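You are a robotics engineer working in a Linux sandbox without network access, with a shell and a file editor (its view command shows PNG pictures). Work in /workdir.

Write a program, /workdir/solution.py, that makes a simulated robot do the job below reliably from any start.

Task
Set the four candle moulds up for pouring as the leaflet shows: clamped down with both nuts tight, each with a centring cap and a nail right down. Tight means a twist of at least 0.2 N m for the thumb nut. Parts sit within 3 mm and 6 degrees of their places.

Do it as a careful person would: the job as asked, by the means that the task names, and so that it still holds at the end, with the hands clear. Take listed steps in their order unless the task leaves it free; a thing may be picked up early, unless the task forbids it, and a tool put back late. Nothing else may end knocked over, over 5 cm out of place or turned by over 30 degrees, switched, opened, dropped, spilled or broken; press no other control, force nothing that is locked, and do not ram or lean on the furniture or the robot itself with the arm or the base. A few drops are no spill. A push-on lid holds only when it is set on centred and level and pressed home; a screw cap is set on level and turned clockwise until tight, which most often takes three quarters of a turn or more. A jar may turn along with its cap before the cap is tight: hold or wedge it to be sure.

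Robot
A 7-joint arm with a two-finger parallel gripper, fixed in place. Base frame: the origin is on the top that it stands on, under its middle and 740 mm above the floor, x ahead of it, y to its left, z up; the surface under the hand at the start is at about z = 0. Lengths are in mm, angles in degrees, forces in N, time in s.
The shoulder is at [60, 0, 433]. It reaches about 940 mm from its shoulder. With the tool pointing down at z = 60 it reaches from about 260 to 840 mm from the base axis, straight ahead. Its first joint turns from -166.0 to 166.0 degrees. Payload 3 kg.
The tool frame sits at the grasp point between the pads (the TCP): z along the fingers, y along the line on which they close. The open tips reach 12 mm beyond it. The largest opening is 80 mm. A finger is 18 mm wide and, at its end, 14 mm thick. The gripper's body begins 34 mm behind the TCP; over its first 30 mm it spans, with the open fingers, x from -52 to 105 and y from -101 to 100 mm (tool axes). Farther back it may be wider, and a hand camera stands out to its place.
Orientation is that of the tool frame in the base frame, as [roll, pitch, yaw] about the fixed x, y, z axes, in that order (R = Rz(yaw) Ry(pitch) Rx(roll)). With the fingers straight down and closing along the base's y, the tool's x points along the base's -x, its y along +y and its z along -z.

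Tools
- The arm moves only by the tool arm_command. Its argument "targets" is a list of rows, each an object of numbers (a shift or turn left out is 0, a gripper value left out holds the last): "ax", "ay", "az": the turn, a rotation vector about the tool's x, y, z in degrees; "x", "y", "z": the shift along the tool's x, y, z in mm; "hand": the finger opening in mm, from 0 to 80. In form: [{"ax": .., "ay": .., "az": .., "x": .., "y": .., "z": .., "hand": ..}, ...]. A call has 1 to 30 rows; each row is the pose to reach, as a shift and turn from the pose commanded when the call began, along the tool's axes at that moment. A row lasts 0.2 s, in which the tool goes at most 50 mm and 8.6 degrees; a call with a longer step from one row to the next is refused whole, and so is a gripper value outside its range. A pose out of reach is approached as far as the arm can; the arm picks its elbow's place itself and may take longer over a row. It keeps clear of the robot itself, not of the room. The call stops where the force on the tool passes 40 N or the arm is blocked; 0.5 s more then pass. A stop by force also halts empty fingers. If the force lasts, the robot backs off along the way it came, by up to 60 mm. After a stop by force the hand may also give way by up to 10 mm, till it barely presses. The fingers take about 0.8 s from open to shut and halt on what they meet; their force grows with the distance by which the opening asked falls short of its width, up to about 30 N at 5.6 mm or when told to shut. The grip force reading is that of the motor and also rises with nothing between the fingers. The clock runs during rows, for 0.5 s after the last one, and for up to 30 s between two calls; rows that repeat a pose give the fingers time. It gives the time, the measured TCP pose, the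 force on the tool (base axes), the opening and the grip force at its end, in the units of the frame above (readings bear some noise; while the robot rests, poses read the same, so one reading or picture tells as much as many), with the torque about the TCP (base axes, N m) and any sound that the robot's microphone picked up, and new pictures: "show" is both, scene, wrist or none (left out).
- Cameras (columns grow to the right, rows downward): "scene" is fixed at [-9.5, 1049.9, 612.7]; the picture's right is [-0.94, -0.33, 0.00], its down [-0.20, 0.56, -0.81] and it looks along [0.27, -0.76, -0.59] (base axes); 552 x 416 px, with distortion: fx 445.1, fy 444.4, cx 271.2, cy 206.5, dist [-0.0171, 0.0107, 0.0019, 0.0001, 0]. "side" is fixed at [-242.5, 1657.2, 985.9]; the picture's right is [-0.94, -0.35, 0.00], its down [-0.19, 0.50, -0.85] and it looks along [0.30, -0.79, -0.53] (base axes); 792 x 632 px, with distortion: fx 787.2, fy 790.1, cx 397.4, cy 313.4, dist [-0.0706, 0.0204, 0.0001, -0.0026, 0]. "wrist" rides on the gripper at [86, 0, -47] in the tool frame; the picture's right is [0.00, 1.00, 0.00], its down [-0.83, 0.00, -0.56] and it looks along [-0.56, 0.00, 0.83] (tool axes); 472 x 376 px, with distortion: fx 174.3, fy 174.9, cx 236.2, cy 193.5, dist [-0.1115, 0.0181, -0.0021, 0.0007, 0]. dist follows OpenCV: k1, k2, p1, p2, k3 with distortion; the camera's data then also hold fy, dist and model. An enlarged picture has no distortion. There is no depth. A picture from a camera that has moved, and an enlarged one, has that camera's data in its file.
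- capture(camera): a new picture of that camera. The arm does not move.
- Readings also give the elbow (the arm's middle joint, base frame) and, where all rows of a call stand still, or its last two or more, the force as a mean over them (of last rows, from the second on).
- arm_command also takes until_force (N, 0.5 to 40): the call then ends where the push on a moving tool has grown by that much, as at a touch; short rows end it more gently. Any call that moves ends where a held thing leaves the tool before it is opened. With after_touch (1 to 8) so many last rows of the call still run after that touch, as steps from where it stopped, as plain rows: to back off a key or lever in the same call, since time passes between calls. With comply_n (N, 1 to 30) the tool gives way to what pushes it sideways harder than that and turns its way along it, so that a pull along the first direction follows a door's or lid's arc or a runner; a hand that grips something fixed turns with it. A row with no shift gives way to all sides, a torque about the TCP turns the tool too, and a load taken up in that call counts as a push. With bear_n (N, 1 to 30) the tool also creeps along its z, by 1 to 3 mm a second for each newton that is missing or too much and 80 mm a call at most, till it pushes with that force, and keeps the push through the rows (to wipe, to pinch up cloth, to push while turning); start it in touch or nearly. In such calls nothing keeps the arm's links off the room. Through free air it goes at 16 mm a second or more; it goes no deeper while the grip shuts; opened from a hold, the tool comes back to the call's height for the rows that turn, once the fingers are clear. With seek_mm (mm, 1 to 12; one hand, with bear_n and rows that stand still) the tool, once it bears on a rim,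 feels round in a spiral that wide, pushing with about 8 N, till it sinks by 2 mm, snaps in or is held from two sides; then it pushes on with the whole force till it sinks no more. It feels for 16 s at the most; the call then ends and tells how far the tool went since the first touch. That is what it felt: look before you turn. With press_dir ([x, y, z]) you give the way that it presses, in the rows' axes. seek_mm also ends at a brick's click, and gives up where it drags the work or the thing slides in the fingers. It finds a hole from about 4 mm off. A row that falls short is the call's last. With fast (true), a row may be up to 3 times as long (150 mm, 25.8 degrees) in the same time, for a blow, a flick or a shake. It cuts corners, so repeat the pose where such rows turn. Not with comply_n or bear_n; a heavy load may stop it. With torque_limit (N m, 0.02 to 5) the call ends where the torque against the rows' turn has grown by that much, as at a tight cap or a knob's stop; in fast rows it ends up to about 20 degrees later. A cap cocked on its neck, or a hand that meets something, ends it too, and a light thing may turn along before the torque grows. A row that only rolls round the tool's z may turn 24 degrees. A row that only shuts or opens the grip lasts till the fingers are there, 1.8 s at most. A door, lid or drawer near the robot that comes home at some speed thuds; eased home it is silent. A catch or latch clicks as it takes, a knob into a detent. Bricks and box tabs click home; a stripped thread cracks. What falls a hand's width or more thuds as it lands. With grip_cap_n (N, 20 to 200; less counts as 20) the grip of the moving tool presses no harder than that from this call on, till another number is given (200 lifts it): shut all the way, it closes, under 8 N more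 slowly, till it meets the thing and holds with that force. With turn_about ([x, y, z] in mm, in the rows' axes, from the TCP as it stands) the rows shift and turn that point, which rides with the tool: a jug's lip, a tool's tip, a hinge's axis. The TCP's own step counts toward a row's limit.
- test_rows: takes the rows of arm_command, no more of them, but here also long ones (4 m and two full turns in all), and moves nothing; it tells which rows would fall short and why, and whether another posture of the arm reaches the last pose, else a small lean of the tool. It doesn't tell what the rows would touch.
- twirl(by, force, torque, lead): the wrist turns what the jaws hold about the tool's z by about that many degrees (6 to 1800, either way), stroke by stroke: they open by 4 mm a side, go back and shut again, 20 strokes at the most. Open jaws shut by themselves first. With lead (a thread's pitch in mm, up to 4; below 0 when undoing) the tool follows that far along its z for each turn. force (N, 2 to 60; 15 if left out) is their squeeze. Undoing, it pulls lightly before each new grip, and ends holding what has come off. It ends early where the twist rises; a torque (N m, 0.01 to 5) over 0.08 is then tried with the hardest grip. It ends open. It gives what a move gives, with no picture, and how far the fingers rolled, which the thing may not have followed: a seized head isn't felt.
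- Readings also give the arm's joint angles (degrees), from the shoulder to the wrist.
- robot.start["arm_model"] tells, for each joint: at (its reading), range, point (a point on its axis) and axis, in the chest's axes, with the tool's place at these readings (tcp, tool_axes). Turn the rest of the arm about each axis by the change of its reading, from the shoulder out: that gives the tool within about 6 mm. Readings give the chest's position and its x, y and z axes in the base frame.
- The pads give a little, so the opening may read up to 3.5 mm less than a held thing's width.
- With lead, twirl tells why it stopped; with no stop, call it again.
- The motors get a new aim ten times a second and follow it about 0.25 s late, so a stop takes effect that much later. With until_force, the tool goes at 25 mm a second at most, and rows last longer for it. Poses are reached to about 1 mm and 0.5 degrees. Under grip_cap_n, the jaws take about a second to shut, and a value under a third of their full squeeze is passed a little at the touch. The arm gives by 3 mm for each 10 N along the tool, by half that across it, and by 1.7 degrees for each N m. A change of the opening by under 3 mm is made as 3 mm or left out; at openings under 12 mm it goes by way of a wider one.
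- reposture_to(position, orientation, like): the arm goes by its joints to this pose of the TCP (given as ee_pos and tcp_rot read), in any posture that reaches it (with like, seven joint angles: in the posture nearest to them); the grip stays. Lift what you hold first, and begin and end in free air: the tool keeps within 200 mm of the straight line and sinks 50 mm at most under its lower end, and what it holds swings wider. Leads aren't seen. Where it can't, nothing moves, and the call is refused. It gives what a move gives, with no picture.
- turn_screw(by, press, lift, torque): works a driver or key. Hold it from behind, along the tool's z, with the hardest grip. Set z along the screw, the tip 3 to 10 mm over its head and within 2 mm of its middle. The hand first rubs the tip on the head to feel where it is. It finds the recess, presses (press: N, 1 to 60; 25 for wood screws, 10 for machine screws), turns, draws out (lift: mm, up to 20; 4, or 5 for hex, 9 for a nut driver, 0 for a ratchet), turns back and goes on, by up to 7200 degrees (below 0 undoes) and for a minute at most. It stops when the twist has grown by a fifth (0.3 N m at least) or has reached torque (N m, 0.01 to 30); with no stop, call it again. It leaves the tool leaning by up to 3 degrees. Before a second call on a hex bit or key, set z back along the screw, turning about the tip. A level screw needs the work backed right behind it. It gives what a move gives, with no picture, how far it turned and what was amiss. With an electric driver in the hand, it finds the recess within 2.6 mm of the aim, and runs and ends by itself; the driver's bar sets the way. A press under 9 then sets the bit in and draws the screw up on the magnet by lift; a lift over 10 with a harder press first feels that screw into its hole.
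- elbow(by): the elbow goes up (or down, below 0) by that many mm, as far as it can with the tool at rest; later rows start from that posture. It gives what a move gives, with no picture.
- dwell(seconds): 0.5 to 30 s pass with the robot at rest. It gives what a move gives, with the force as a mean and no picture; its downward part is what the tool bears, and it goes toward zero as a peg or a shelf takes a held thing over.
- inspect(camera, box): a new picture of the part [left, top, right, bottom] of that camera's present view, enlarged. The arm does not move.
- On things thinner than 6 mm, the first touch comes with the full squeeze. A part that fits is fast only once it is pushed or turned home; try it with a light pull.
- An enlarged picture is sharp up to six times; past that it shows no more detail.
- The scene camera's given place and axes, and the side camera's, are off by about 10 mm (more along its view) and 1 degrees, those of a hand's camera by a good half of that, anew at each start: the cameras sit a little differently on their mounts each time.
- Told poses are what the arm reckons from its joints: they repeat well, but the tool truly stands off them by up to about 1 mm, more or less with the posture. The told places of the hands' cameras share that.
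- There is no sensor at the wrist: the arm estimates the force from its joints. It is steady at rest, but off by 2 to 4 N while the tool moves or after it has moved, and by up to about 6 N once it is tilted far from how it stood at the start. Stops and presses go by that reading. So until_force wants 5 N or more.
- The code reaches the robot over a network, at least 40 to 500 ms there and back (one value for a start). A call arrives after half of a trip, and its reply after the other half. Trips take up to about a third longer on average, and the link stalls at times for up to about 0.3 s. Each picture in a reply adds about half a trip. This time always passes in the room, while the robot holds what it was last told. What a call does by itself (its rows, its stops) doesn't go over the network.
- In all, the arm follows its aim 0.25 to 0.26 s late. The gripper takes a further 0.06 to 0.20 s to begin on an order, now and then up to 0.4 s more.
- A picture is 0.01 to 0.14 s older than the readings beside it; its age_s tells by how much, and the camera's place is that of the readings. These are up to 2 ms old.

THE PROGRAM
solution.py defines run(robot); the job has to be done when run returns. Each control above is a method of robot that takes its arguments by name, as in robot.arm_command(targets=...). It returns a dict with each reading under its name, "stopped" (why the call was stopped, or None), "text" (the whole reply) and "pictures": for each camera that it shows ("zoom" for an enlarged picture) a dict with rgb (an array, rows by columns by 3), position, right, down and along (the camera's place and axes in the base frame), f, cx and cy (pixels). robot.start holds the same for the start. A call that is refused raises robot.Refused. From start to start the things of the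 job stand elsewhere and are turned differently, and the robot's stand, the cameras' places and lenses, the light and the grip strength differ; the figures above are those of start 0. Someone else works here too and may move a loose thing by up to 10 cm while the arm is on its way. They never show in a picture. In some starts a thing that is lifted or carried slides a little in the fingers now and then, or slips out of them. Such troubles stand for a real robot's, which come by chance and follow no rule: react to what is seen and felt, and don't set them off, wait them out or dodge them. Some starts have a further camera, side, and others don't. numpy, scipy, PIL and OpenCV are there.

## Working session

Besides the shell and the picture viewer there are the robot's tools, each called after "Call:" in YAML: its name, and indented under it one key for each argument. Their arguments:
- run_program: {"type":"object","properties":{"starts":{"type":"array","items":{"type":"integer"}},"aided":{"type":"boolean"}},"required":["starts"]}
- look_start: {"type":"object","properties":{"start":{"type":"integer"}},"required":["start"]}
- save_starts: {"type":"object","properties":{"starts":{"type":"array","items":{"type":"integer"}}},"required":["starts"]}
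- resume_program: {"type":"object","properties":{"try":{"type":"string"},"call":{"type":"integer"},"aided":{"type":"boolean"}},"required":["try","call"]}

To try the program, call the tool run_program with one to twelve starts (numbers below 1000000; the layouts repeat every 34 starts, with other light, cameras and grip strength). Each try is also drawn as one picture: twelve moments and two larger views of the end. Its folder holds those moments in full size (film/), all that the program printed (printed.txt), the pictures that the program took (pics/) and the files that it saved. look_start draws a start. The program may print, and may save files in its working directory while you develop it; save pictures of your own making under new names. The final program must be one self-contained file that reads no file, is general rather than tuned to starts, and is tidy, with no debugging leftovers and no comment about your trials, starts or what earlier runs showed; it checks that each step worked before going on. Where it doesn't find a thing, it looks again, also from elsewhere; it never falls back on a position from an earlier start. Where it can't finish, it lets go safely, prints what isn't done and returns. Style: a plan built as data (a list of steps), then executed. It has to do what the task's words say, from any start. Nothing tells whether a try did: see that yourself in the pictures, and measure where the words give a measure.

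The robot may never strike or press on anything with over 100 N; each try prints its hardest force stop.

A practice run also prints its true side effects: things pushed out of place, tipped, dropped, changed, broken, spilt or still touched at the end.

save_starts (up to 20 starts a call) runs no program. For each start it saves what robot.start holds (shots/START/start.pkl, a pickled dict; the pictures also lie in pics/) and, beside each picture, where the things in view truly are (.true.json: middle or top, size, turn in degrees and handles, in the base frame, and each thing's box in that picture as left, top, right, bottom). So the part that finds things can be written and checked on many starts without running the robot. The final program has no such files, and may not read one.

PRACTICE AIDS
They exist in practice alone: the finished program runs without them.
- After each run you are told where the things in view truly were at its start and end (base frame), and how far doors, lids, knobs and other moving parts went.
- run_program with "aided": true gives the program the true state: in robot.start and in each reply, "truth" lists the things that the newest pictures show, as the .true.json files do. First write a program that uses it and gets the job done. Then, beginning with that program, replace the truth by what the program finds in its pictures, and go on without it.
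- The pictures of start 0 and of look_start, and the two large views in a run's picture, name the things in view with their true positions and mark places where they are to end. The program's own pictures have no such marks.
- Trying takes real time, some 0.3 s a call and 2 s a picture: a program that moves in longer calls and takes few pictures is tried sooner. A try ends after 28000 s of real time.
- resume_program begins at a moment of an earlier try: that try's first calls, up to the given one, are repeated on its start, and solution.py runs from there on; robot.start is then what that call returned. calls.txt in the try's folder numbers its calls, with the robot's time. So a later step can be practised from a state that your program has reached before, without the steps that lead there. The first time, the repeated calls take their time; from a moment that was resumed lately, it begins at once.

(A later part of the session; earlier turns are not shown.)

```bash
cd /workdir && cat src/s4_vision.py
```

```text
# ------------------------------------------------------------------------------------------ vision

DIRECTIONS = 16
GRAIN = 0.19  # Maps of distances count in steps of this many pixels, so that each takes one byte.


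class Camera:
    """A lens, with the errors of its mount and of the joints that carry it."""

    def __init__(self, picture):
        self.matrix = np.array([[picture["f"], 0, picture["cx"] - 0.5],
                                [0, picture.get("fy", picture["f"]), picture["cy"] - 0.5],
                                [0, 0, 1]])
        self.distortion = np.array(picture.get("dist", np.zeros(5)), float)
        self.size = np.array(picture["rgb"].shape[1::-1])
        self.reset()

    def reset(self):
        self.error, self.joint_errors = np.eye(4), (0,) * 7

    def box_round(self, points):
        """The part of the picture that holds these points, given in the camera's frame."""
        slopes = points[:, :2] / np.maximum(points[:, 2:], 1)
        slopes *= np.minimum(1, 2 / np.maximum(norm(slopes, axis=1, keepdims=True), 1e-9))
        pixels = cv2.projectPoints(np.c_[slopes, np.ones(len(slopes))], np.zeros(3), np.zeros(3),
                                   self.matrix, self.distortion)[0][:, 0]
        low, high = np.clip([pixels.min(0), pixels.max(0)], 0, self.size)
        size = np.maximum(high - low, self.size / 6)
        low = np.clip((low + high - size) / 2, 0, self.size - size)
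        return [int(v) for v in np.r_[low, low + size]]


def told_pose(picture):
    axes = np.array([picture["right"], picture["down"], picture["along"]]).T
    return pose(Rotation.from_matrix(axes).as_matrix(), picture["position"])


def visible_edges(group, eye, screens=(), most=None):
    """The points and directions of the group's edges that nothing hides from the eye."""
    points, tangents = [], []
    for body in group:
        p, t = body.shape.edges(apply(inv(body.T), eye))
        points.append(apply(body.T, p))
        tangents.append(t @ body.T[:3, :3].T)
    points, tangents = np.vstack(points), np.vstack(tangents)
    keep = np.arange(0, len(points), max(1, len(points) // most) if most else 1)
    for body in [*group, *screens]:
        local = inv(body.T)
        keep = keep[~body.shape.hides(apply(local, points[keep]), apply(local, eye))]
    return points[keep], tangents[keep]


def peaks(rated, places, apart, most):
    """The indices of the best rated places, no two of them nearer than apart."""
    rated, found = np.array(rated, float), []
    while len(found) < most and np.isfinite(rated).any():
        found.append(rated.argmax())
        rated[norm(places - places[found[-1]], axis=1) < apart] = -np.inf
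    return found


def distances_to(masks):
    maps = (cv2.distanceTransform(np.uint8(mask == 0), cv2.DIST_L2, 3) for mask in masks)
    return np.array([np.uint8(np.minimum(layer, 255 * GRAIN) / GRAIN + 0.5) for layer in maps])


class View:
    """A picture without distortion, with the bodies (the hand) that stood in front of the lens."""

    def __init__(self, picture, camera, joints, screens):
        lens = Camera(picture)
        self.rgb = np.ascontiguousarray(picture["rgb"], np.uint8)
        if lens.distortion.any():
            self.rgb = cv2.undistort(self.rgb, lens.matrix, lens.distortion)
        self.matrix, self.size, self.screens = lens.matrix, lens.size, screens
        self.told, self.camera, self.joints = told_pose(picture), camera, tuple(joints)
        self.smooth = cv2.GaussianBlur(self.rgb.astype(np.float32), (0, 0), 0.8)

    @property
    def T(self):
        return deviation(self.joints, self.camera.joint_errors) @ self.told @ self.camera.error

    @property
    def eye(self):
        return self.T[:3, 3]

    @cached_property
    def edge_distance(self):
        """For each direction and pixel, how far the nearest edge of that direction is."""
        tones = 32 * np.sqrt(self.smooth + 30)
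        gx, gy = (cv2.Scharr(tones, cv2.CV_32F, *order) for order in ((1, 0), (0, 1)))
        xx, xy, yy = (gx * gx).mean(2), (gx * gy).mean(2), (gy * gy).mean(2)
        across, strength = np.arctan2(2 * xy, xx - yy) / 2, np.sqrt(xx + yy)
        least = max(50, 4 * np.percentile(strength, 25))
        edges = cv2.Canny((strength * np.cos(across)).astype(np.int16),
                          (strength * np.sin(across)).astype(np.int16), least, 1.6 * least,
                          L2gradient=True) > 0
        sector = (across / np.pi + 0.5) * DIRECTIONS
        return distances_to(edges & (abs(wrapped(sector - k, DIRECTIONS)) < 1.4)
                            for k in range(DIRECTIONS))

    def without(self, bodies):
        """This view less the edges that these bodies account for."""
        points, tangents = self.edges_of(bodies)
        ends = points[:, None] + tangents[:, None] * [[-3], [3]]
        strokes = np.int32(np.rint(self.project(ends)[0]))
        sectors, masks = self.sectors(points, tangents), np.uint8(self.edge_distance == 0)
        for k, mask in enumerate(masks):
            alike = abs(wrapped(sectors - k, DIRECTIONS)) < 3
            cv2.polylines(mask, list(strokes[alike]), False, 0, 4)
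        view = copy(self)
        view.edge_distance = distances_to(masks)
        return view

    def project(self, points):
        """Pixels of these points, and the pixels per mm there."""
        T = self.T
        q = (points - T[:3, 3]) @ (T[:3, :3] @ self.matrix.T)
        depth = np.maximum(q[..., 2], 1e-3)
        return q[..., :2] / depth[..., None], self.matrix[0, 0] / depth

    def shows(self, pixels, margin=3):
        return ((pixels >= margin) & (pixels < self.size - 1 - margin)).all(-1)

    def slopes(self, points, tangents):
        return unit(self.project(points + 0.1 * tangents)[0] - self.project(points)[0])

    def edges_of(self, group, others=(), most=None):
        """The points and directions of the group's edges that can be seen in this view."""
        points, tangents = visible_edges(group, self.eye, [*self.screens, *others], most)
        shown = self.shows(self.project(points)[0])
        return points[shown], tangents[shown]

    def sectors(self, points, tangents):
        dx, dy = np.moveaxis(self.slopes(points, tangents), -1, 0)
        return np.rint(np.arctan2(dy, dx) / np.pi * DIRECTIONS).astype(int) % DIRECTIONS

    def agreement(self, points, tangents, slack):
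        """For each point, from 0 to 1, whether an edge of its direction lies within slack mm."""
        pixels, scale = self.project(points)
        column, row = np.moveaxis(np.rint(np.clip(pixels, 0, self.size - 1)).astype(int), -1, 0)
        gap = GRAIN * self.edge_distance[self.sectors(points, tangents), row, column]
        return np.maximum(1 - (gap / (1.8 + slack * scale)) ** 2, 0) * self.shows(pixels)

    def rewards(self, slack):
        """For each direction and pixel, how much nearer than by chance an edge lies."""
        table = np.float32(np.maximum(1 - (GRAIN * np.arange(256) / slack) ** 2, 0))
        maps = np.array([table[layer] for layer in self.edge_distance])
        for layer in maps:
            layer -= 0.7 * cv2.blur(layer, (int(10 * slack),) * 2)
        maps[:, [0, -1]] = maps[:, :, [0, -1]] = 0
        return maps

    def scan(self, group, rests, spots, step, rated):
        """Raises rated, for each rest and spot, to how well the group's edges fit there."""
        pixels, scale = self.project(spots)
        shown = self.shows(pixels)
        if not shown.any():
            return
        maps = self.rewards(1.5 + 0.7 * step * np.median(scale[shown]))
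        to_pixels = self.T[:3, :3] @ self.matrix.T
        tiles = (spots - spots[shown].min(0)) // (40 * step)
        for tile in np.unique(tiles[shown], axis=0):
            here = np.flatnonzero(shown & (tiles == tile).all(1))
            middle = spots[here].mean(0)
            shifts = np.float32((spots[here] - middle) @ to_pixels).T[:, None]
            for k, rest in enumerate(rests):
                bodies = [body.moved(at(*middle) @ rest) for body in group]
                points, tangents = visible_edges(bodies, self.eye, most=140)
                u, v, depth = np.float32((points - self.eye) @ to_pixels).T[..., None] + shifts
                column, row = (np.int32(np.clip(a / np.maximum(depth, 1) + 0.5, 0, int(n) - 1))
                               for a, n in zip((u, v), self.size))
                fits = maps[self.sectors(points, tangents)[:, None], row, column].mean(0)
                rated[k, here] = np.maximum(rated[k, here], fits)

    def snap(self, points, tangents, reach):
        """The picture's edges within reach mm of these: the points, pixels, normals and scales."""
        pixels, scale = self.project(points)
        normals = self.slopes(points, tangents)[:, ::-1] * [1, -1]
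        reach = np.minimum(1.5 + reach * scale, 30)
        steps = spread(np.ceil(reach.max()) + 1, 0.5)
        lines = (pixels[:, None] + normals[:, None] * steps[:, None]).astype(np.float32)
        profile = cv2.remap(self.smooth, lines, None, cv2.INTER_CUBIC,
                            borderMode=cv2.BORDER_REPLICATE)
        slope, steps = norm(profile[:, 2:] - profile[:, :-2], axis=2), steps[2:-2]
        a, b, c = slope[:, :-2], slope[:, 1:-1], slope[:, 2:]
        nearness = np.maximum(1 - (steps / (1.2 * reach[:, None])) ** 2, 0)
        merit = ((b >= a) & (b > c) & (b > 4)) * np.sqrt(b) * nearness
        best = np.arange(len(points)), merit.argmax(1)
        a, b, c, found = a[best], b[best], c[best], merit[best] > 0
        offset = steps[best[1]] + 0.25 * (a - c) / np.minimum(a - 2 * b + c, -1e-6)
        pixels = pixels + normals * offset[:, None]
        return points[found], pixels[found], normals[found], scale[found]


def ratings(views, group, changes, slack, others=(), most=None):
    """For each of these changes of the group's pose, the share of its edges that are seen there."""
    total, count = np.zeros(len(changes)), 0
    turns = changes[:, :3, :3].transpose(0, 2, 1)
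    for view in views:
        points, tangents = view.edges_of(group, others, most)
        count += len(points)
        for first in range(0, len(changes), 200) if len(points) else ():
            batch = slice(first, first + 200)
            moved = points @ turns[batch] + changes[batch, None, :3, 3]
            total[batch] += view.agreement(moved, tangents @ turns[batch], slack).sum(1)
    return total / (count + 6)


def support(views, group, others=()):
    return ratings(views, group, np.eye(4)[None], 0.2, others)[0]


def refine(views, group, frame, play, reach, others=()):
    """The change of the group's pose that lays its edges on the pictures'.

    play tells how far it is likely to be off along and about the frame's axes; 0 holds it fixed.
    """
    play, x = np.asarray(play, float), np.zeros(6)
    reaches = np.geomspace(max(reach, 0.3), 0.3, 4 + int(reach))
    for reach in [*reaches, 0.25]:
        change = frame @ motion(x * play) @ inv(frame)
        origin, axes = (change @ frame)[:3, 3], frame[:3, :3]
        rows, misses = [np.zeros((0, 6))], [np.zeros(0)]
        for view in views:
            points, tangents = view.edges_of([body.moved(change) for body in group], others)
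            if len(points):
                points, pixels, normals, scale = view.snap(points, tangents, reach)
                normals = normals / (0.4 + 0.35 * reach * scale[:, None])
                here = view.project(points)[0]
                shifts = [*axes.T, *(np.radians(np.cross(a, points - origin)) for a in axes.T)]
                rows.append(np.transpose([((view.project(points + 0.01 * s)[0] - here)
                                           * normals).sum(1) for s in shifts]) * 100 * play)
                misses.append(((pixels - here) * normals).sum(1))
        rows, misses, step = np.vstack(rows), np.concatenate(misses), np.zeros(6)
        trust = 30 / max(len(misses), 30)
        for _ in range(6):
            weighted = rows.T * trust / (1 + (misses - rows @ step) ** 2)
            step = np.linalg.solve(weighted @ rows + np.eye(6), weighted @ misses - x)
        x += step
    return frame @ motion(x * play) @ inv(frame)


def locate(views, group, frame, spans, play, others=(), step=1.5, tries=3):
    """The best change within spans (along and about the frame's axes), and its support."""
    size = max(norm(body.middle - frame[:3, 3]) + 0.7 * body.shape.radius for body in group)
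    steps = [step] * 3 + [np.degrees(step / size)] * 3
    offsets = grid(*[spread(span, s) for span, s in zip(spans, steps)])
    changes = frame @ motion(offsets) @ inv(frame)
    rated = ratings(views, group, changes, 0.7 * step, others, most=250)
    results = []
    for start in changes[peaks(rated, offsets / steps, 1.9, tries)]:
        moved = [body.moved(start) for body in group]
        change = refine(views, moved, start @ frame, play, step, others) @ start
        results.append((change, support(views, [body.moved(change) for body in group], others)))
    return max(results, key=lambda result: result[1])


def best_fits(rated, rests, spots, step, most):
    """The ratings and poses that stand out in a scan."""
    best, rated = rated.argmax(0), rated.max(0)
    places = np.c_[spots / step, 4 * np.array(rests)[best, :3, 2]]
    return [(rated[k], at(*spots[k]) @ rests[best[k]])
            for k in peaks(rated, places, 4, most) if rated[k] > 0]


def sightings(views, group, rests, spots, step, others=(), most=8, rise=0):
    """The likeliest poses of the group in these rests near these spots, best supported first.

    rise tells how far above or below the spots it may be.
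    """
    found, total = [], np.zeros((len(rests), len(spots)), np.float16)
    for eye, tiles in groupby(views if rests else (), lambda view: tuple(view.eye.round())):
        scan = np.zeros_like(total)
        for view in tiles:
            view.scan(group, rests, spots, step, scan)
        found += [(*fit, eye) for fit in best_fits(scan, rests, spots, step, most)]
        total += scan
    if len({eye for *_, eye in found}) > 1:
        found += [(1 + rating, T, found[-1][2])
                  for rating, T in best_fits(total, rests, spots, step, most // 2)]
        most += most // 2
    if not found:
        return []
    rated, poses, eyes = map(np.array, zip(*found))
    middles = np.array([apply(T, group[0].shape.middle) for T in poses])
    turn = min(np.degrees(step / group[0].shape.radius), 8)
    results = []
    for k in peaks(rated, np.c_[middles / step, 4 * poses[:, :3, 2]], 3, most):
        slides = motion(np.outer(spread(rise, step), np.r_[unit(eyes[k] - middles[k]), 0, 0, 0]))
        shares = ratings(views, [body.moved(poses[k]) for body in group], slides, step, most=100)
        slide = slides[shares.argmax()]
        T = slide @ poses[k]
        tip = turn * (1 < tilt_of(T) < 179)
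        spans = [step, step, step * (tip > 0), 0, 0, turn]
        play = [step, step, 1 + (rise + tip) / 2, tip, tip, turn]
        change, share = locate(views, [body.moved(T) for body in group], slide @ at(*middles[k]),
                               spans, play, others, step / 2, tries=1)
        results.append((share, change @ T))
    return sorted(results, key=lambda result: -result[0])


def calibrate(camera, plate, sights, others):
    """Fits the camera's errors and the plate's place together.

    sights are views of the plate from all sides, each with the pose at which it shows the plate.
    """
    rounds = [(1.5, "soft_l1"), *((reach, "cauchy") for reach in (3, 2, 1.5, 1, 0.6, 0.4, 0.3))]
    for reach, loss in rounds:
        start, matches = plate.T, []
        for view, T in sights:
            points, tangents = view.edges_of([Body(plate.shape, T)], others)
            if len(points):
                points, pixels, normals, scale = view.snap(points, tangents, reach)
                weights = normals / (0.3 + 0.3 * reach * scale[:, None])
                matches.append((view, apply(inv(T), points), pixels, weights))

        def misses(x):
            camera.error, camera.joint_errors = motion(x[:6]), (*x[6:12], 0)
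            plate.T = start @ at(x[12], x[13], 0, x[14])
            return np.concatenate(
                [((view.project(apply(plate.T, points))[0] - pixels) * weights).sum(1)
                 for view, points, pixels, weights in matches]
                + [x[:12] / np.repeat([30, 3, 0.5, 0.5], 3)] * 100)

        guess = np.r_[motion_of(camera.error), camera.joint_errors[:6], 0, 0, 0]
        misses(least_squares(misses, guess, loss=loss, max_nfev=12).x)
        sights = [(view, plate.T) for view, _ in sights]
```

```bash
cd /workdir && cat src/s6_arm.py src/s7_bench.py
```

```text
# --------------------------------------------------------------------------------------- the robot


class Arm:
    """The robot's controls in terms of poses in the base frame."""

    def __init__(self, robot):
        self.robot, self.reading = robot, robot.start
        pictures = robot.start["pictures"]
        self.cameras = {name: Camera(picture) for name, picture in pictures.items()}
        self.camera = self.cameras["wrist"]
        self.mount = inv(self.told) @ told_pose(pictures["wrist"])
        self.aim = self.told  # The pose that is commanded, as the robot reckons it.
        self.load = None  # The held part, posed in the tool frame.
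        self.clue = self.T  # Near where a part was last lost.
        self.jams = []  # The postures in which the arm has been blocked.

    @property
    def told(self):
        rotation = Rotation.from_euler("xyz", self.reading["tcp_rot"], degrees=True)
        return pose(rotation.as_matrix(), self.reading["ee_pos"])

    @property
    def T(self):
        return deviation(tuple(self.joints), self.camera.joint_errors) @ self.told

    @property
    def joints(self):
        return np.array(self.reading["joint angles"], float)

    @property
    def opening(self):
        return self.reading["width"]

    def call(self, control, aim=None, **arguments):
        """Calls a control; aim is the pose that it leaves commanded unless it is stopped."""
        try:
            reply = getattr(self.robot, control)(**arguments)
        except self.robot.Refused as refusal:
            raise NoWay(f"{control} was refused: {refusal}") from refusal
        if "ee_pos" in reply:
            slipped = abs(reply["width"] - self.opening) > 2 or reply["grasp_force"] < 5
            self.reading = reply
            arrived = aim is not None and norm(motion_of(inv(aim) @ self.told)) < 2.5
            self.aim = aim if arrived and not reply["stopped"] else self.told
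            if "blocked" in (reply["stopped"] or "") or "robot's body" in reply["text"]:
                self.jams.append(self.joints)
            if self.load and slipped:
                self.report_slip()
        return reply

    def report_slip(self):
        """Shuts the fingers again to learn whether a load that has slipped is still there."""
        load, self.load, self.clue = self.load, None, self.T
        self.set_opening(0)
        if self.opening < SHUT:
            raise Setback(f"the {load.kind.name} has left the fingers")
        self.load = load
        raise Setback(f"the {load.kind.name} has slipped in the fingers")

    def rows(self, steps, hand=None, **options):
        rows = [dict(zip(("x", "y", "z", "ax", "ay", "az"), map(float, step))) for step in steps]
        if hand is not None:
            rows = [dict(row, hand=float(hand)) for row in rows]
        return self.call("arm_command", self.aim @ motion(steps[-1]), targets=rows, **options)

    def move_by(self, way, step=20, **options):
        """Shifts and turns the commanded pose in its own axes, by step mm a row."""
        n = min(1 + int(max(norm(way[:3]) / step, norm(way[3:]) / 7)), 30)
        return self.rows(np.outer(np.arange(1, n + 1) / n, way), **options)

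    def move(self, T, step=20, **options):
        """Goes straight to T."""
        return self.move_by(motion_of(inv(self.aim) @ T @ inv(self.T) @ self.told), step, **options)

    def feel(self, T, force, step=5):
        """Goes slowly toward T; tells whether something was met on the way."""
        return bool(self.move(T, step, until_force=force)["stopped"])

    def lift(self, by):
        if self.move(raised(self.T, by))["stopped"]:
            raise Setback("the hand was stopped on its way up")

    def rise(self):
        """Goes straight up to where the hand may swing; by the joints if it falls short."""
        above = aloft(self.T, self.load)
        if above[2, 3] > self.T[2, 3] + 3:
            self.lift(above[2, 3] - self.T[2, 3])
        if above[2, 3] > self.T[2, 3] + 15:
            roomy = [joints for joints in postures(above) if self_clearance(frames_of(joints)) > 18]
            for joints in heapq.nsmallest(1, roomy, lambda joints: norm(joints - self.joints)):
                with suppress(NoWay):
                    self.reposture(joints)

    def set_opening(self, opening):
        if abs(opening - self.opening) > 1.5:
            self.rows(np.zeros((2, 6)), hand=np.clip(opening, 0, 80))

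    def reposture(self, joints):
        T = frames_of(joints)[0, 7]
        angles = Rotation.from_matrix(T[:3, :3]).as_euler("xyz", degrees=True)
        return self.call("reposture_to", T, position=T[:3, 3].tolist(),
                         orientation=angles.tolist(), like=joints.tolist())

    def swing(self, joints, splits=2):
        """Goes by the joints to this posture; a short stretch that is refused is gone straight."""
        start, T = self.T, frames_of(joints)[0, 7]
        try:
            reply = self.reposture(joints)
        except NoWay:
            if splits:
                self.swing((self.joints + joints) / 2, splits - 1)
                return self.swing(joints, splits - 1)
            reply = self.move(T, 10)
            if reply["stopped"]:
                self.move(start, 10)
        if reply["stopped"] or norm(motion_of(inv(T) @ self.T)) > 15:
            raise Setback(f"the arm fell short: {reply['stopped']}")

    def screens(self):
        hand = Body(Shape(30, *gripper(self.opening)), self.T)
        return [hand, self.load.moved(self.T)] if self.load else [hand]

    def glance(self, name):
        """A camera's whole picture."""
        picture = self.call("capture", camera=name)["pictures"][name]
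        return View(picture, self.cameras[name], self.joints, self.screens())

    def enlarge(self, box):
        reply = self.call("inspect", camera="wrist", box=[int(v) for v in box])
        return View(reply["pictures"]["zoom"], self.camera, self.joints, self.screens())

    def box_round(self, points):
        return self.camera.box_round(apply(inv(self.T @ self.mount @ self.camera.error), points))

    def look(self, points):
        """The wrist camera's picture, enlarged to these points."""
        return self.enlarge(self.box_round(points))

    def look_closely(self, points):
        """Four overlapping pictures that together show these points."""
        low, high = np.reshape(self.box_round(points), (2, 2))
        corners = low + grid((0, 0.4), (0, 0.4)) * (high - low)
        return [self.enlarge(np.r_[corner, corner + 0.6 * (high - low)]) for corner in corners]
# --------------------------------------------------------------------------------------- the bench

# Shares of a thing's edges that have to be seen where it is thought to be.
FAINT, POSSIBLE, LIKELY, SURE, CERTAIN = 0.35, 0.42, 0.5, 0.6, 0.68
ORIGIN = np.eye(4)


class Bench:
    """What is known of the things round the robot, and the looking that keeps it true."""

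    def __init__(self, arm):
        self.arm = arm
        self.fixtures, self.boards, self.fences = [Body(STAND, ORIGIN)], [], []
        self.plate, self.fitted, self.loose = None, {}, []
        self.yard = None  # Spots among the kit and just before it, to set parts down on.
        self.search_sides = cycle([(-70, 70), (0, 150), (-130, 20), (-30, 110), (-100, 130)])

    @property
    def assembly(self):
        return [self.plate, *self.fitted.values()] if self.plate else []

    def bodies(self, *without):
        return [body for body in self.fixtures + self.boards + self.assembly + self.loose
                if body not in without]

    def space(self, *without):
        return Space(self.bodies(*without) + self.fences, self.arm.jams)

    def stock(self, kind):
        return [part for part in self.loose if part.kind is kind]

    def missing(self, kind):
        parts = [*self.loose, *self.fitted.values(), self.arm.load]
        return kind.number - sum(part.kind is kind for part in parts if part)

    def free_spots(self, part):
        """A few other level spots with room for a part, far from tall things and in easy reach."""
        bodies, cloud = self.bodies(part), self.space(part).cloud
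        spots = self.yard[norm((self.yard - part.middle)[:, :2], axis=1) > 50]
        spots = np.vstack([spots, spots + BOARD_TOP * UP])
        rim = Prism(0, 1, part.shape.radius + 8).skin(8) * [1, 1, 0]
        for size, height in ((1, -1), (1, 2), (1.5, 14)):
            gaps = clearance(bodies, (spots[:, None] + size * rim + height * UP).reshape(-1, 3))
            spots = spots[(height * gaps.reshape(-1, len(rim)) > 0).all(1)]
        room = cKDTree(cloud[abs(cloud[:, 2] - 80) < 45, :2]).query(spots[:, :2])[0]
        ease = np.minimum(room, 160) - abs(norm((spots - SHOULDER)[:, :2], axis=1) - 450) / 4
        return spots[peaks(ease, spots, 90, 4)]

    def travel(self, joints):
        if joints is None:
            raise NoWay("the arm can't get there")
        self.arm.rise()
        for stage in self.space().route(self.arm.joints, joints, self.arm.opening, self.arm.load):
            self.arm.swing(stage)

    def stand_over(self, point, distance, side):
        """Brings the camera over a point; side 0 has it look from the robot's side."""
        self.arm.rise()
        if not self.arm.load:
            self.arm.set_opening(80)
        sight_line = self.arm.mount[:3, 3] + distance * pitched(-20)[:3, 2]
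        side += heading(SHOULDER - point)
        options = []
        for yaw, lean in grid(spread(165, 15), (0, 15, -15, 30, -30)):
            T = at(*point, side + yaw) @ FINGERS_DOWN @ pitched(lean) @ at(*-sight_line)
            options.append((abs(yaw) / 40 + abs(lean) / 20, [T], None))
        self.travel(self.space().cheapest(options, self.arm.opening, self.arm.joints)[1])

    def tour(self, point, distance, sides):
        """Stops the camera over a point at each of these sides that the arm can get to."""
        for side in sides:
            with suppress(NoWay):
                self.stand_over(point, distance, side)
                yield

    def spot_plate(self):
        """Finds the cooling plate roughly, with whichever camera shows it."""
        spots = square(SHOULDER, 850, 7)
        spots = spots[abs(norm((spots - SHOULDER)[:, :2], axis=1) - 500) < 350]
        rests = [at(yaw=yaw) for yaw in range(0, 180, 6)]
        for name in sorted(self.arm.cameras):
            found = sightings([self.arm.glance(name)], [Body(PLATE, ORIGIN)], rests, spots, 7,
                              most=3, rise=15)
            if found and found[0][0] > 0.58:
                self.plate = Body(PLATE, flattened(found[0][1]))
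                return
        self.arm.lift(50)
        raise Setback("no camera shows the cooling plate")

    def riders(self, base):
        """The plate or a board, with all that is on it."""
        parts = [part for part in self.loose if base.distance([part.middle * [1, 1, 0] + UP]) < 0]
        return (self.assembly if base is self.plate else [base]) + parts

    def shift(self, base, T):
        change = flattened(T) @ inv(base.T)
        for body in self.riders(base):
            body.T = change @ body.T

    def trace(self, base, views, half, rise=0):
        """Where these views show the plate or a board, within half of where it was, if they do."""
        found = sightings(views, [body.moved(inv(base.T)) for body in self.riders(base)],
                          [at(yaw=yaw_of(base.T) + yaw) for yaw in spread(60, 3)],
                          square(base.middle, half, 5), 5, self.fixtures, most=4, rise=rise)
        return [T for share, T in found[:1] if share > POSSIBLE]

    def circle(self):
        """Takes the camera round, high over the plate, and stops at three sides."""
        for side in (-110, 0, 110):
            yield from self.tour(apply(self.plate.T, (side / 2, 0, 0)), 400, [side])

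    def review(self):
        """Finds the plate and the boards again, as someone may have moved them."""
        bases = [self.plate, *self.boards]
        views = [[self.arm.look(around([base], 100)) for base in bases] for _ in self.circle()]
        for base, its_views in zip(bases, zip(*views)):
            for T in self.trace(base, its_views, 130):
                self.shift(base, T)

    def find_boards(self, views):
        self.boards = []
        for shape, period in ((RACK, 360), (BOARD, 180)):
            rests = [at(yaw=yaw) for yaw in range(0, period, 4)]
            spots = square(self.plate.middle, 360, 6)
            spots = spots[self.fixtures[0].distance(spots + 80 * UP) > 60]
            found = [Body(shape, flattened(T)) for share, T in
                     sightings(views, [Body(shape, ORIGIN)], rests, spots, 6, self.bodies())
                     if share > POSSIBLE]
            found = [board for board in found if not any(map(board.overlaps, self.bodies()))]
            if not found:
                raise Setback("a board of parts wasn't found")
            self.boards.append(found[0])

    def fence_off(self, views):
        """Keeps the arm off the leaflet, the walls and whatever lies beyond the boards."""
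        rack = self.boards[0].T
        corners = apply(inv(rack), np.vstack([board.skin for board in self.boards]))
        (left, front, _), (right, back, _) = corners.min(0), corners.max(0)
        self.yard = apply(rack, grid(np.arange(left + 40, right, 20),
                                     np.arange(front - 90, back, 20), [0]))
        lean = motion([0, 0, 0, 62, 0, 0])
        slope = Shape(8, block((left, right), (0, 300), (-1, 0)))
        beyond = [block((left - 300, right + 230), (back + 210, back + 220), (0, 900)),
                  block((right + 220, right + 230), (front - 500, back + 220), (0, 900)),
                  block((right + 100, right + 220), (front - 60, back), (0, 100)),
                  block((left - 300, left - 110), (front, back), (0, 50))]
        self.fences = [Body(slope, rack @ at(y=back + 25) @ lean), Body(Shape(10, *beyond), rack)]
        rests = [at(yaw=yaw_of(rack) + yaw) @ LEAFLET.resting(lean) for yaw in spread(21, 3)]
        spots = apply(rack, grid(np.arange(left, right, 8), back + np.arange(30, 160, 8), [0]))
        self.fences += [Body(LEAFLET, T) for share, T in
                        sightings(views, [Body(LEAFLET, ORIGIN)], rests, spots, 8, most=4)[:1]
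                        if share > CERTAIN]

    def align(self, views, half, least):
        """Fits the wrist camera to these views of the plate, and checks that they then agree."""
        sights = [(view, T) for view in views for T in self.trace(self.plate, [view], half, 10)]
        if len(sights) < 2:
            raise Setback("the cooling plate isn't where it seemed to be")
        calibrate(self.arm.camera, self.plate, sights, self.fixtures)
        if support([view for view, _ in sights], [self.plate], self.fixtures) < least:
            raise Setback("the pictures of the cooling plate don't agree")

    def map_out(self):
        """Finds the plate and the boards, fits the wrist camera, and gives views of the boards."""
        arm, wide, close, tiles = self.arm, [], [], []
        self.plate, self.boards, self.fences, self.loose = None, [], [], []
        arm.camera.reset()
        arm.lift(max(330 - arm.T[2, 3], 1))
        self.spot_plate()
        for _ in self.circle():
            wide.append(arm.enlarge([0, 0, *arm.camera.size]))
            close.append(arm.look(around([self.plate], 50)))
        self.align(close, 80, SURE)
        self.find_boards(wide)
        self.fence_off(wide)
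        for _ in self.tour(self.plate.T[:3, 3], 215, (120, 0, -120)):
            close.append(arm.look(around([self.plate], 10)))
        for board, sides in zip(self.boards, ((-70, 70), (70, -70))):
            for _ in self.tour(board.T[:3, 3], 330, sides):
                close.append(arm.look(around([self.plate], 10)))
                tiles += arm.look_closely(around([board], 35))
        self.align(close, 10, CERTAIN)
        for board in self.boards:
            change, share = locate(tiles, [board], board.T, [12, 12, 0, 0, 0, 3],
                                   [3, 3, 0, 0, 0, 1], self.fixtures, step=3)
            if share < FAINT:
                raise Setback("a board of parts isn't where it seemed to be")
            board.T = change @ board.T
        return tiles

    def survey(self):
        """Finds the whole kit."""
        tiles = self.map_out()
        spots = np.vstack([footings(self.bodies(), board.middle, 190, 3) for board in self.boards])
        for kind in KINDS:
            self.take_stock(kind, tiles, spots, trusted=SURE)
            if sum(map(self.missing, KINDS[:KINDS.index(kind) + 1])) > 3:
                raise Setback("too many parts are missing from the boards")

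    def part_at(self, kind, T):
        """A part as it is seen; a lying nail, whose shadow belies its height, is laid down."""
        if kind is NAILS and abs(tilt_of(T) - 90) < 9:
            T = settled(Body(NAIL, T), self.bodies())
        return Part(kind, T)

    def rating(self, part, views):
        """How well these views bear a part out.

        It should rest on something, and a nail mustn't be a stretch of some longer edge.
        """
        others = self.bodies(part)
        gap = clearance(others, part.skin).min()
        if gap < -4 or any(part.overlaps(other, 4) for other in others):
            return -1
        share = support(views, [part], others)
        if part.kind is NAILS:
            slides = np.array([part.T @ at(z=by) @ inv(part.T) for by in (-50, 50)])
            head = ratings(views, [Body(NAIL_HEAD, part.T)], ORIGIN[None], 0.5, others + [part])[0]
            beyond = ratings(views, [part], slides, 0.2).max()
            share = min(0.08 + share, 0.45 + share - beyond, 0.2 + head)
        return share - 0.03 * np.clip(abs(gap) - 1.5, 0, 6)

    def candidates(self, kind, views, spots, step, tilts, least, guesses):
        """The parts that these views seem to show, with their ratings; the fullest fit is first."""
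        model, others = Body(kind.shape, ORIGIN), self.bodies()
        bare = [view.without(others) for view in views]
        found = sightings(bare, [model], kind.rests(tilts, step), spots, step, others,
                          most=10 + 4 * self.missing(kind), rise=21 * any(tilts))
        poses = [*guesses, *(T for _, T in found)]
        if any(tilts):
            poses += [T @ at(*2 * kind.shape.middle) @ pitched(180) for T in poses]
        parts = []
        for T in poses:
            change, _ = locate(views, [model.moved(T)], T @ at(*kind.shape.middle),
                               [2, 2, 6, 0, 0, 0], [2, 2, 2, 3, 3, 3 * kind.keyed], others, 2, 1)
            parts.append(self.part_at(kind, change @ T))
        shares = [self.rating(part, views) for part in parts]
        sizes = [sum(len(view.edges_of([part], others)[0]) for view in views) for part in parts]
        middles = np.array([part.middle for part in parts])
        best = peaks(shares * np.sqrt(sizes), middles, 0.7 * kind.shape.radius, 8)
        return [(shares[k], parts[k]) for k in best if shares[k] > least]

    def take_stock(self, kind, views, spots, guesses=(), trusted=1):
        """Searches these views for the missing parts of a kind: standing ones, then fallen ones.

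        Each is examined from near by, unless it stands and is rated over trusted.
        """
        standing = [0]
        if kind is NAILS:
            standing = []
            guesses = [*guesses, *(self.boards[0].T @ at(*sleeve, BOARD_TOP) for sleeve in SLEEVES)]
        for tilts, least in ((standing, SURE), ([0, *kind.tilts], POSSIBLE)):
            found = self.candidates(kind, views, spots, 3, tilts, least, guesses)
            for share, part in found[:self.missing(kind) + 2]:
                if self.missing(kind) and not any(map(part.overlaps, self.loose)):
                    plain = tilts is standing and share > trusted
                    self.loose += [part] if plain else self.examine(part)
            if not self.missing(kind):
                return

    def examine(self, part):
        """Looks at a supposed part from near by; gives it, as it lies, in a list if it is there."""
        kind, radius = part.kind, part.shape.radius
        views = [self.arm.look(around([part], 15 + radius / 3))
                 for _ in self.tour(part.middle, 170 + radius, (-100, 0, 100))]
        step = max(1.5, radius / 25)
        area = part.middle, 6 + radius / 2, step
        spots = np.vstack([square(*area, [part.skin[:, 2].min()]), footings(self.bodies(), *area)])
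        found = self.candidates(kind, views, spots, step, [0, *kind.tilts], LIKELY, [part.T])
        spins = [Part(kind, best.T @ at(yaw=yaw))
                 for _, best in found[:1] for yaw in spread(90 * (kind is CAPS), 3)]
        return heapq.nlargest(1, spins, lambda spun: support(views, [spun], self.bodies()))

    def search(self, kind, guesses=()):
        """Looks for missing parts: where one was lost, over the kit, and then all round it."""
        places = [T[:3, 3] for T in (self.arm.clue, self.plate.T, *(b.T for b in self.boards))]
        places = [places[k] * [1, 1, 0] for k in peaks(-norm(places - places[0], axis=1),
                                                       np.array(places)[:, :2], 50, 4)]
        for distance in (330, 430):
            sides = next(self.search_sides)
            for centre in places:
                views = [view for _ in self.tour(centre, distance, sides)
                         for view in self.arm.look_closely(square(centre, distance / 2, 50))]
                area = self.bodies(*self.fixtures), centre, 0.6 * distance, 3
                spots = np.vstack([footings(*area), perches(*area, 0.7 * kind.shape.radius)])
                self.take_stock(kind, views, spots, guesses)
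                if not self.missing(kind):
                    return
            self.review()

    def sight(self, part):
        """Corrects a loose part's pose from where the hand is; forgets it if it is gone."""
        last, turn, fallen = part.T, np.degrees(2 / part.shape.radius), tilt_of(part.T) > 5
        tip = 5 if fallen and part.kind is not NAILS else 0.7
        turn *= fallen or part.kind.keyed
        for level in (0, BOARD_TOP):
            if not fallen and abs(last[2, 3] - level) < 4:
                part.T = raised(last, level - last[2, 3])
        view = self.arm.look(around([part], 12))
        change, share = locate([view], [part], at(*part.middle), [6, 6, 0, 0, 0, turn],
                               [3, 3, 0.3, tip, tip, turn], self.bodies(part))
        if share < LIKELY:
            self.review()
            if norm(motion_of(inv(last) @ part.T)) < 5:
                self.loose.remove(part)
                self.arm.clue = last
            raise Setback(f"the {part.kind.name} isn't where it was")
        part.T = change @ part.T
        return part.T @ inv(last)

    def sight_assembly(self, view, place):
        """Corrects the plate's pose from a view of a place on it; gives the change there."""
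        views, others = [view], self.bodies(*self.assembly)
        for widen in (len(view.edges_of(self.assembly, others)[0]) < 130, True):
            if widen:
                views = [view, self.arm.look(around(self.assembly, 10))]
            change, share = locate(views, self.assembly, place, [4, 4, 0, 0, 0, 1],
                                   [2, 2, 1, 0, 0, 0.4], others)
            if share > POSSIBLE:
                self.shift(self.plate, change @ self.plate.T)
                return change
        self.review()
        raise Setback("the cooling plate isn't where it was")
```

```bash
cd /workdir && cat dev/rep.py; echo ------; cat dev/a5.py; echo ------; cat dev/a3.py; echo -----; cat dev/dbg.py; echo ----; cat dev/f.sh; ls runs | tail -30; ls my/keep
```

```text
from off import *
import lib,os,re
class Run:
    def __init__(s,name):
        s.dir=f'/workdir/runs/{name}';s.k=int(name.split('start')[1]);d=f'/workdir/my/keep/{s.k}'
        d=d if os.path.isdir(d) else s.dir+'/pics'
        fs=sorted((f for f in glob.glob(d+'/*.png') if '/000_' not in f),key=lambda f:int(os.path.basename(f).split('_')[0]))
        n=[int(l.split()[0]) for l in open(s.dir+'/calls.txt') if 'inspect' in l or 'capture' in l]
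        for k in re.findall(r'#(\d+) REFUSED',open(s.dir+'/log.txt').read()):n=[x+(x>=int(k)) for x in n]
        assert len(n)==len(fs),(len(n),len(fs));s.files=dict(zip(n,fs))
        s.states=pickle.load(open(s.dir+'/states.pkl','rb'));s.w={0:80};s.q={0:(0,)*7}
        for l in open(s.dir+'/log.txt'):
            m=re.match(r'#(\d+) .* w (\S+) \S+ \[([-0-9, ]+)\]',l)
            if m:s.w[int(m[1])]=float(m[2]);s.q[int(m[1])]=eval(m[3])
    def fitter(s,call):
        S=[x for x in s.states if x['call']<=call][-1];f=Fitter(Rob(s.k));b=f.bench
        def un(x):
            if not x:return x
            n,T=x
            if not isinstance(n,str):return Body(Shape(n[0],*[Prism(p['z0'],p['z1'],p['size'],p['centre'],p['holes']) for p in n[1]]),T)
            sh=getattr(lib,n);k=[k for k in KINDS if k.shape is sh]
            return Part(k[0],T) if k else Body(sh,T)
        b.plate=un(S['plate']);b.fitted={k:un(v) for k,v in S['fitted'].items()}
        for k in('boards','fences','loose'):setattr(b,k,[un(x) for x in S[k]])
        f.arm.camera.error=S['error'];f.arm.camera.joint_errors=S.get('je',(0,)*7);s.f=f;return f
    def view(s,call):k=max(k for k in s.w if k<=call);return pic(s.files[call],s.f.arm,s.w[k],s.q[k])
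    def last(s,call,n):return [s.view(c) for c in [c for c in s.files if c<=call][-n:]]
def montage(ims,cols,w=400,name='b'):
    ims=[cv2.resize(i,(w,int(w*.8))) for i in ims];ims+=[ims[0]*0]*(-len(ims)%cols)
    cv2.imwrite(f'/workdir/my/{name}.png',np.vstack([np.hstack(ims[i:i+cols]) for i in range(0,len(ims),cols)]))
------
from rep import *
# true lying nails: run, exam call, middle, search calls
CASES=[('031_start314',871,(391,564,12),(635,715,865)),
('022_start39',462,(704,222,12),(456,)),('022_start39',508,(704,155,12),(502,)),('022_start39',534,(629,259,12),(528,)),
('021_start39',102,(659,250,24),(96,)),('021_start39',416,(729,307,10),(318,334,410)),('021_start39',448,(528,443,4),(442,)),('021_start39',515,(478,-132,5),(509,))]
def strength(v):
    tones = 32 * np.sqrt(v.smooth + 30)
    gx, gy = (cv2.Scharr(tones, cv2.CV_32F, *order) for order in ((1, 0), (0, 1)))
    return np.sqrt((gx * gx).mean(2)+(gy * gy).mean(2))
if __name__=='__main__':
  out={};ims=[]
  for run,ex,mid,calls in CASES:
    r=Run(run);f=r.fitter(ex);vs=r.last(ex,3)
    c=f.bench.candidates(NAILS,vs,square(mid,6,1.5,[0,9]),2,[89,82,66],0,[])
    c=[x for x in c if norm(x[1].middle-mid)<8];n=c[0][1];out[run,ex]=n.T;print(run,ex,c[0][0],n.middle,tilt_of(n.T))
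    for call in calls:
        f=r.fitter(call);vs=r.last(call,8)
        for g in (vs[:4],vs[4:]):
            v=max(g,key=lambda v:len(v.edges_of([n],f.bench.bodies())[0]));s=strength(v);p,t=v.edges_of([n],f.bench.bodies())
            p=p[abs(t@n.T[:3,2])>.9]
            if not len(p):continue
            u=np.rint(v.project(p)[0]).astype(int);m=cv2.dilate(s,np.ones((3,3)))
            print('  ',call,'least',max(50,4*np.percentile(s,25)).round(),'nail',np.percentile(m[u[:,1],u[:,0]],[10,25,50,75]).round(),'image',np.percentile(s,[75,90,95]).round())
            x,y=np.clip(u.mean(0).astype(int),90,v.size-90);ims.append(v.rgb[y-90:y+90,x-90:x+90,::-1].copy())
  pickle.dump(out,open('/workdir/my/nails.pkl','wb'));montage(ims,6,260)
------
import glob,re,sys
for f in sorted(glob.glob('/workdir/runs/03[0-9]*/log.txt')+glob.glob('/workdir/runs/028*/log.txt')):
    out=[];on=False
    for l in open(f):
        if l.startswith('=='):
            on='fit nail' in l
            if on:out.append('|')
        elif on:
            if 'grasp squar' in l and 'lean' in l:out.append('L'+re.search(r'lean (\d+)',l)[1])
            if l.startswith('   sight #'):out.append('s%.1f'%float(re.findall(r'\[([^\]]*)\]',l)[0].split()[0]))
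            if 'sight_load' in l:out.append('%+.1f'%float(re.findall(r'\[([^\]]*)\]',l)[0].split()[4]))
            if "'until_force': 7" in l and 'touch' in l:out.append('STOP')
    print(f.split('/')[3][9:],' '.join(out)[:260])
-----
import warnings;warnings.filterwarnings('ignore','Gimbal')
import time, pickle, sys, traceback
np.set_printoptions(precision=2,suppress=True,linewidth=200)
NC=[0];TRUTH=[None]
_log=open('log.txt','w');_print=print
def log(*a): _print(*a,file=_log,flush=True)
def print(*a): log('!!',*a);_print(f'#{NC[0]}',*a)
def show(T): return np.r_[T[:3,3],Rotation.from_matrix(T[:3,:3]).as_euler('xyz',degrees=True)].round(1)
class Proxy:
    def __init__(s,r):s.r=r;s.start=r.start;s.Refused=r.Refused
    def __getattr__(s,control):
        def f(**a):
            NC[0]+=1
            try:r=getattr(s.r,control)(**a)
            except s.Refused as e:
                log(f'#{NC[0]} REFUSED',control,e,np.array(a.get('like',0)));raise
            if r.get('truth'):TRUTH[0]=r['truth']
            if 'ee_pos' in r:
                extra=[l for l in r['text'].split('\n') if not l.startswith('stopped') and l.split(':')[0] not in ('time_s','ee_pos','tcp_rot','ft_force','torque','width','grasp_force','joint angles','elbow',"joints allow a turn about the tool's z of",'chest position','chest axes','mean force','stopped','stops so far')]
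                o={k:(np.round(v,2).tolist()) for k,v in a.items() if k not in('targets','position','orientation','like')}
                if 'targets' in a:o['to']=[round(v) for v in a['targets'][-1].values()]
                if 'like' in a:o['dq']=int(abs(np.array(r['joint angles'])-a['like']).max())
                log(f'#{NC[0]}',control[:5],o,'t',r['time_s'],r['ee_pos'],'F',r['ft_force'],'w',r['width'],r['grasp_force'],np.round(r['joint angles']).astype(int).tolist(),r['torque'] if control=='twirl' or 'torque_limit' in a else '',(r['stopped'] or '').split(';')[0].replace('the force on the tool changed by as much as was asked','touch'),extra or '')
            return r
        return f
def draw(view,group,others=(),name=None,S=2):
    im=cv2.resize(view.rgb[:,:,::-1],None,fx=S,fy=S,interpolation=cv2.INTER_CUBIC)
    for u in view.project(view.edges_of(group,others)[0])[0]: cv2.circle(im,tuple(int(v) for v in ((u+.5)*S-.5)*8),10,(0,255,0),-1,cv2.LINE_AA,3)
    if name: cv2.imwrite(f'd{NC[0]:04d}_{name}.jpg',im,[1,70])
    return im
_locate=locate
def locate(views,group,frame,spans,play,others=(),*a,**k):
    ch,s=_locate(views,group,frame,spans,play,others,*a,**k);who=sys._getframe(1).f_code.co_name
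    if who not in('sightings','candidates'):
        log('  ',who,'#%d'%NC[0],'%.2f'%s,*(['n%d'%len(views[0].edges_of(group,others)[0])] if who=='sight_assembly' else []),motion_of(inv(frame)@ch@frame).round(1),show(ch@group[0].T))
        if s<.62:draw(views[0],[b.moved(ch) for b in group],others,who)
    return ch,s
_sightings=sightings
def sightings(views,group,rests,*a,**k):
    t=time.process_time();f=_sightings(views,group,rests,*a,**k);n=[n for n,v in globals().items() if v is group[0].shape][0]
    if n in('PLATE','RACK','BOARD','LEAFLET'):log('   sightings',n,'%.0fs'%(time.process_time()-t),*['%.2f %s %d;'%(s,T[:2,3].round().astype(int),yaw_of(T)) for s,T in f[:3]])
    return f
_cand=Bench.candidates
def cand(self,kind,views,spots,step,tilts,least,*a):
    t=time.process_time();f=_cand(self,kind,views,spots,step,tilts,.2,*a)
    log('   cand',kind.name,'#%d'%NC[0],len(views),len(tilts),'%.0fs'%(time.process_time()-t),*['%.2f %s %d;'%(s,p.middle.round().astype(int),tilt_of(p.T)) for s,p in f[:5]])
    if len(views)==3 and f:cv2.imwrite(f'd{NC[0]:04d}_exam.jpg',np.hstack([cv2.resize(draw(v,[f[0][1]],self.bodies()),(520,420)) for v in views]),[1,70])
    return [x for x in f if x[0]>least]
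Bench.candidates=cand
_ratings=ratings
def ratings(*a,**k):
    r=_ratings(*a,**k)
    if sys._getframe(1).f_code.co_name=='check':log('   check',a[1][0].kind.name,r)
    return r
_calibrate=calibrate
def calibrate(c,p,v,o):
    _calibrate(c,p,v,o);log('   cal',motion_of(c.error),show(p.T),np.array([support([x],[p],o) for x,_ in v]),np.array(c.joint_errors))
_best=Fitter.best_grasp
def best(self,part,holds,goals,*a):
    t=time.process_time();r=_best(self,part,holds,goals,*a)
    log('   grasp',holds.__name__[:5],part.kind.name,part.middle.round(),'tilt %d'%tilt_of(part.T),len(goals),'%.0fs'%(time.process_time()-t),r and ('lean %d'%lean_of(r[0].T),show(inv(part.T)@r[0].T).tolist(),r[0].width,float(r[0].aside),'%.1f'%r[0].cost));return r
Fitter.best_grasp=best
_attempt=attempt
SHAPES={id(v):n for n,v in list(globals().items()) if isinstance(v,Shape)}
STATES=[]
def snapshot(f,name):
    b=f.bench;p=lambda x:x and (SHAPES.get(id(x.shape)) or (x.shape.step,[vars(q) for q in x.shape.prisms]),x.T)
    STATES.append(dict(name=name,call=NC[0],error=f.arm.camera.error,je=f.arm.camera.joint_errors,joints=f.arm.joints,plate=p(b.plate),fitted={k:p(v) for k,v in b.fitted.items()},load=p(f.arm.load),**{k:[p(x) for x in getattr(b,k)] for k in('boards','fences','loose')}))
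    pickle.dump(STATES,open('states.pkl','wb'))
def attempt(f,name,*a,**k):
_ts=Bench.take_stock
def ts(self,kind,views,*a,**k):
    class F:bench=self;arm=self.arm
    snapshot(F,'stock '+kind.name);return _ts(self,kind,views,*a,**k)
Bench.take_stock=ts
_run=run
def run(robot):
    try:_run(Proxy(robot))
    except Exception:print(traceback.format_exc()[-900:])
----
f(){ awk -v a=$2 -v b=$3 '/^#/{n=substr($1,2)+0} n>=a&&n<=b' /workdir/runs/$1/log.txt | sed -E "s/'until_force': /uf/; s/arm_c //; s/'to': //; s/ t [0-9.]+ / /; s/, /,/g; s/  +/ /g; s/'//g" | cut -c1-${4:-230}; }
028_start233
029_start162
029_start207
029_start221
029_start254
029_start265
030_start273
030_start276
030_start277
030_start279
030_start280
030_start281
030_start282
030_start286
030_start290
030_start291
030_start292
030_start293
031_start289
031_start294
031_start295
031_start296
031_start297
031_start298
031_start300
031_start302
031_start303
031_start304
031_start305
031_start314
152
162_025
204
206
207
215
217
219
220
298
300
314
```

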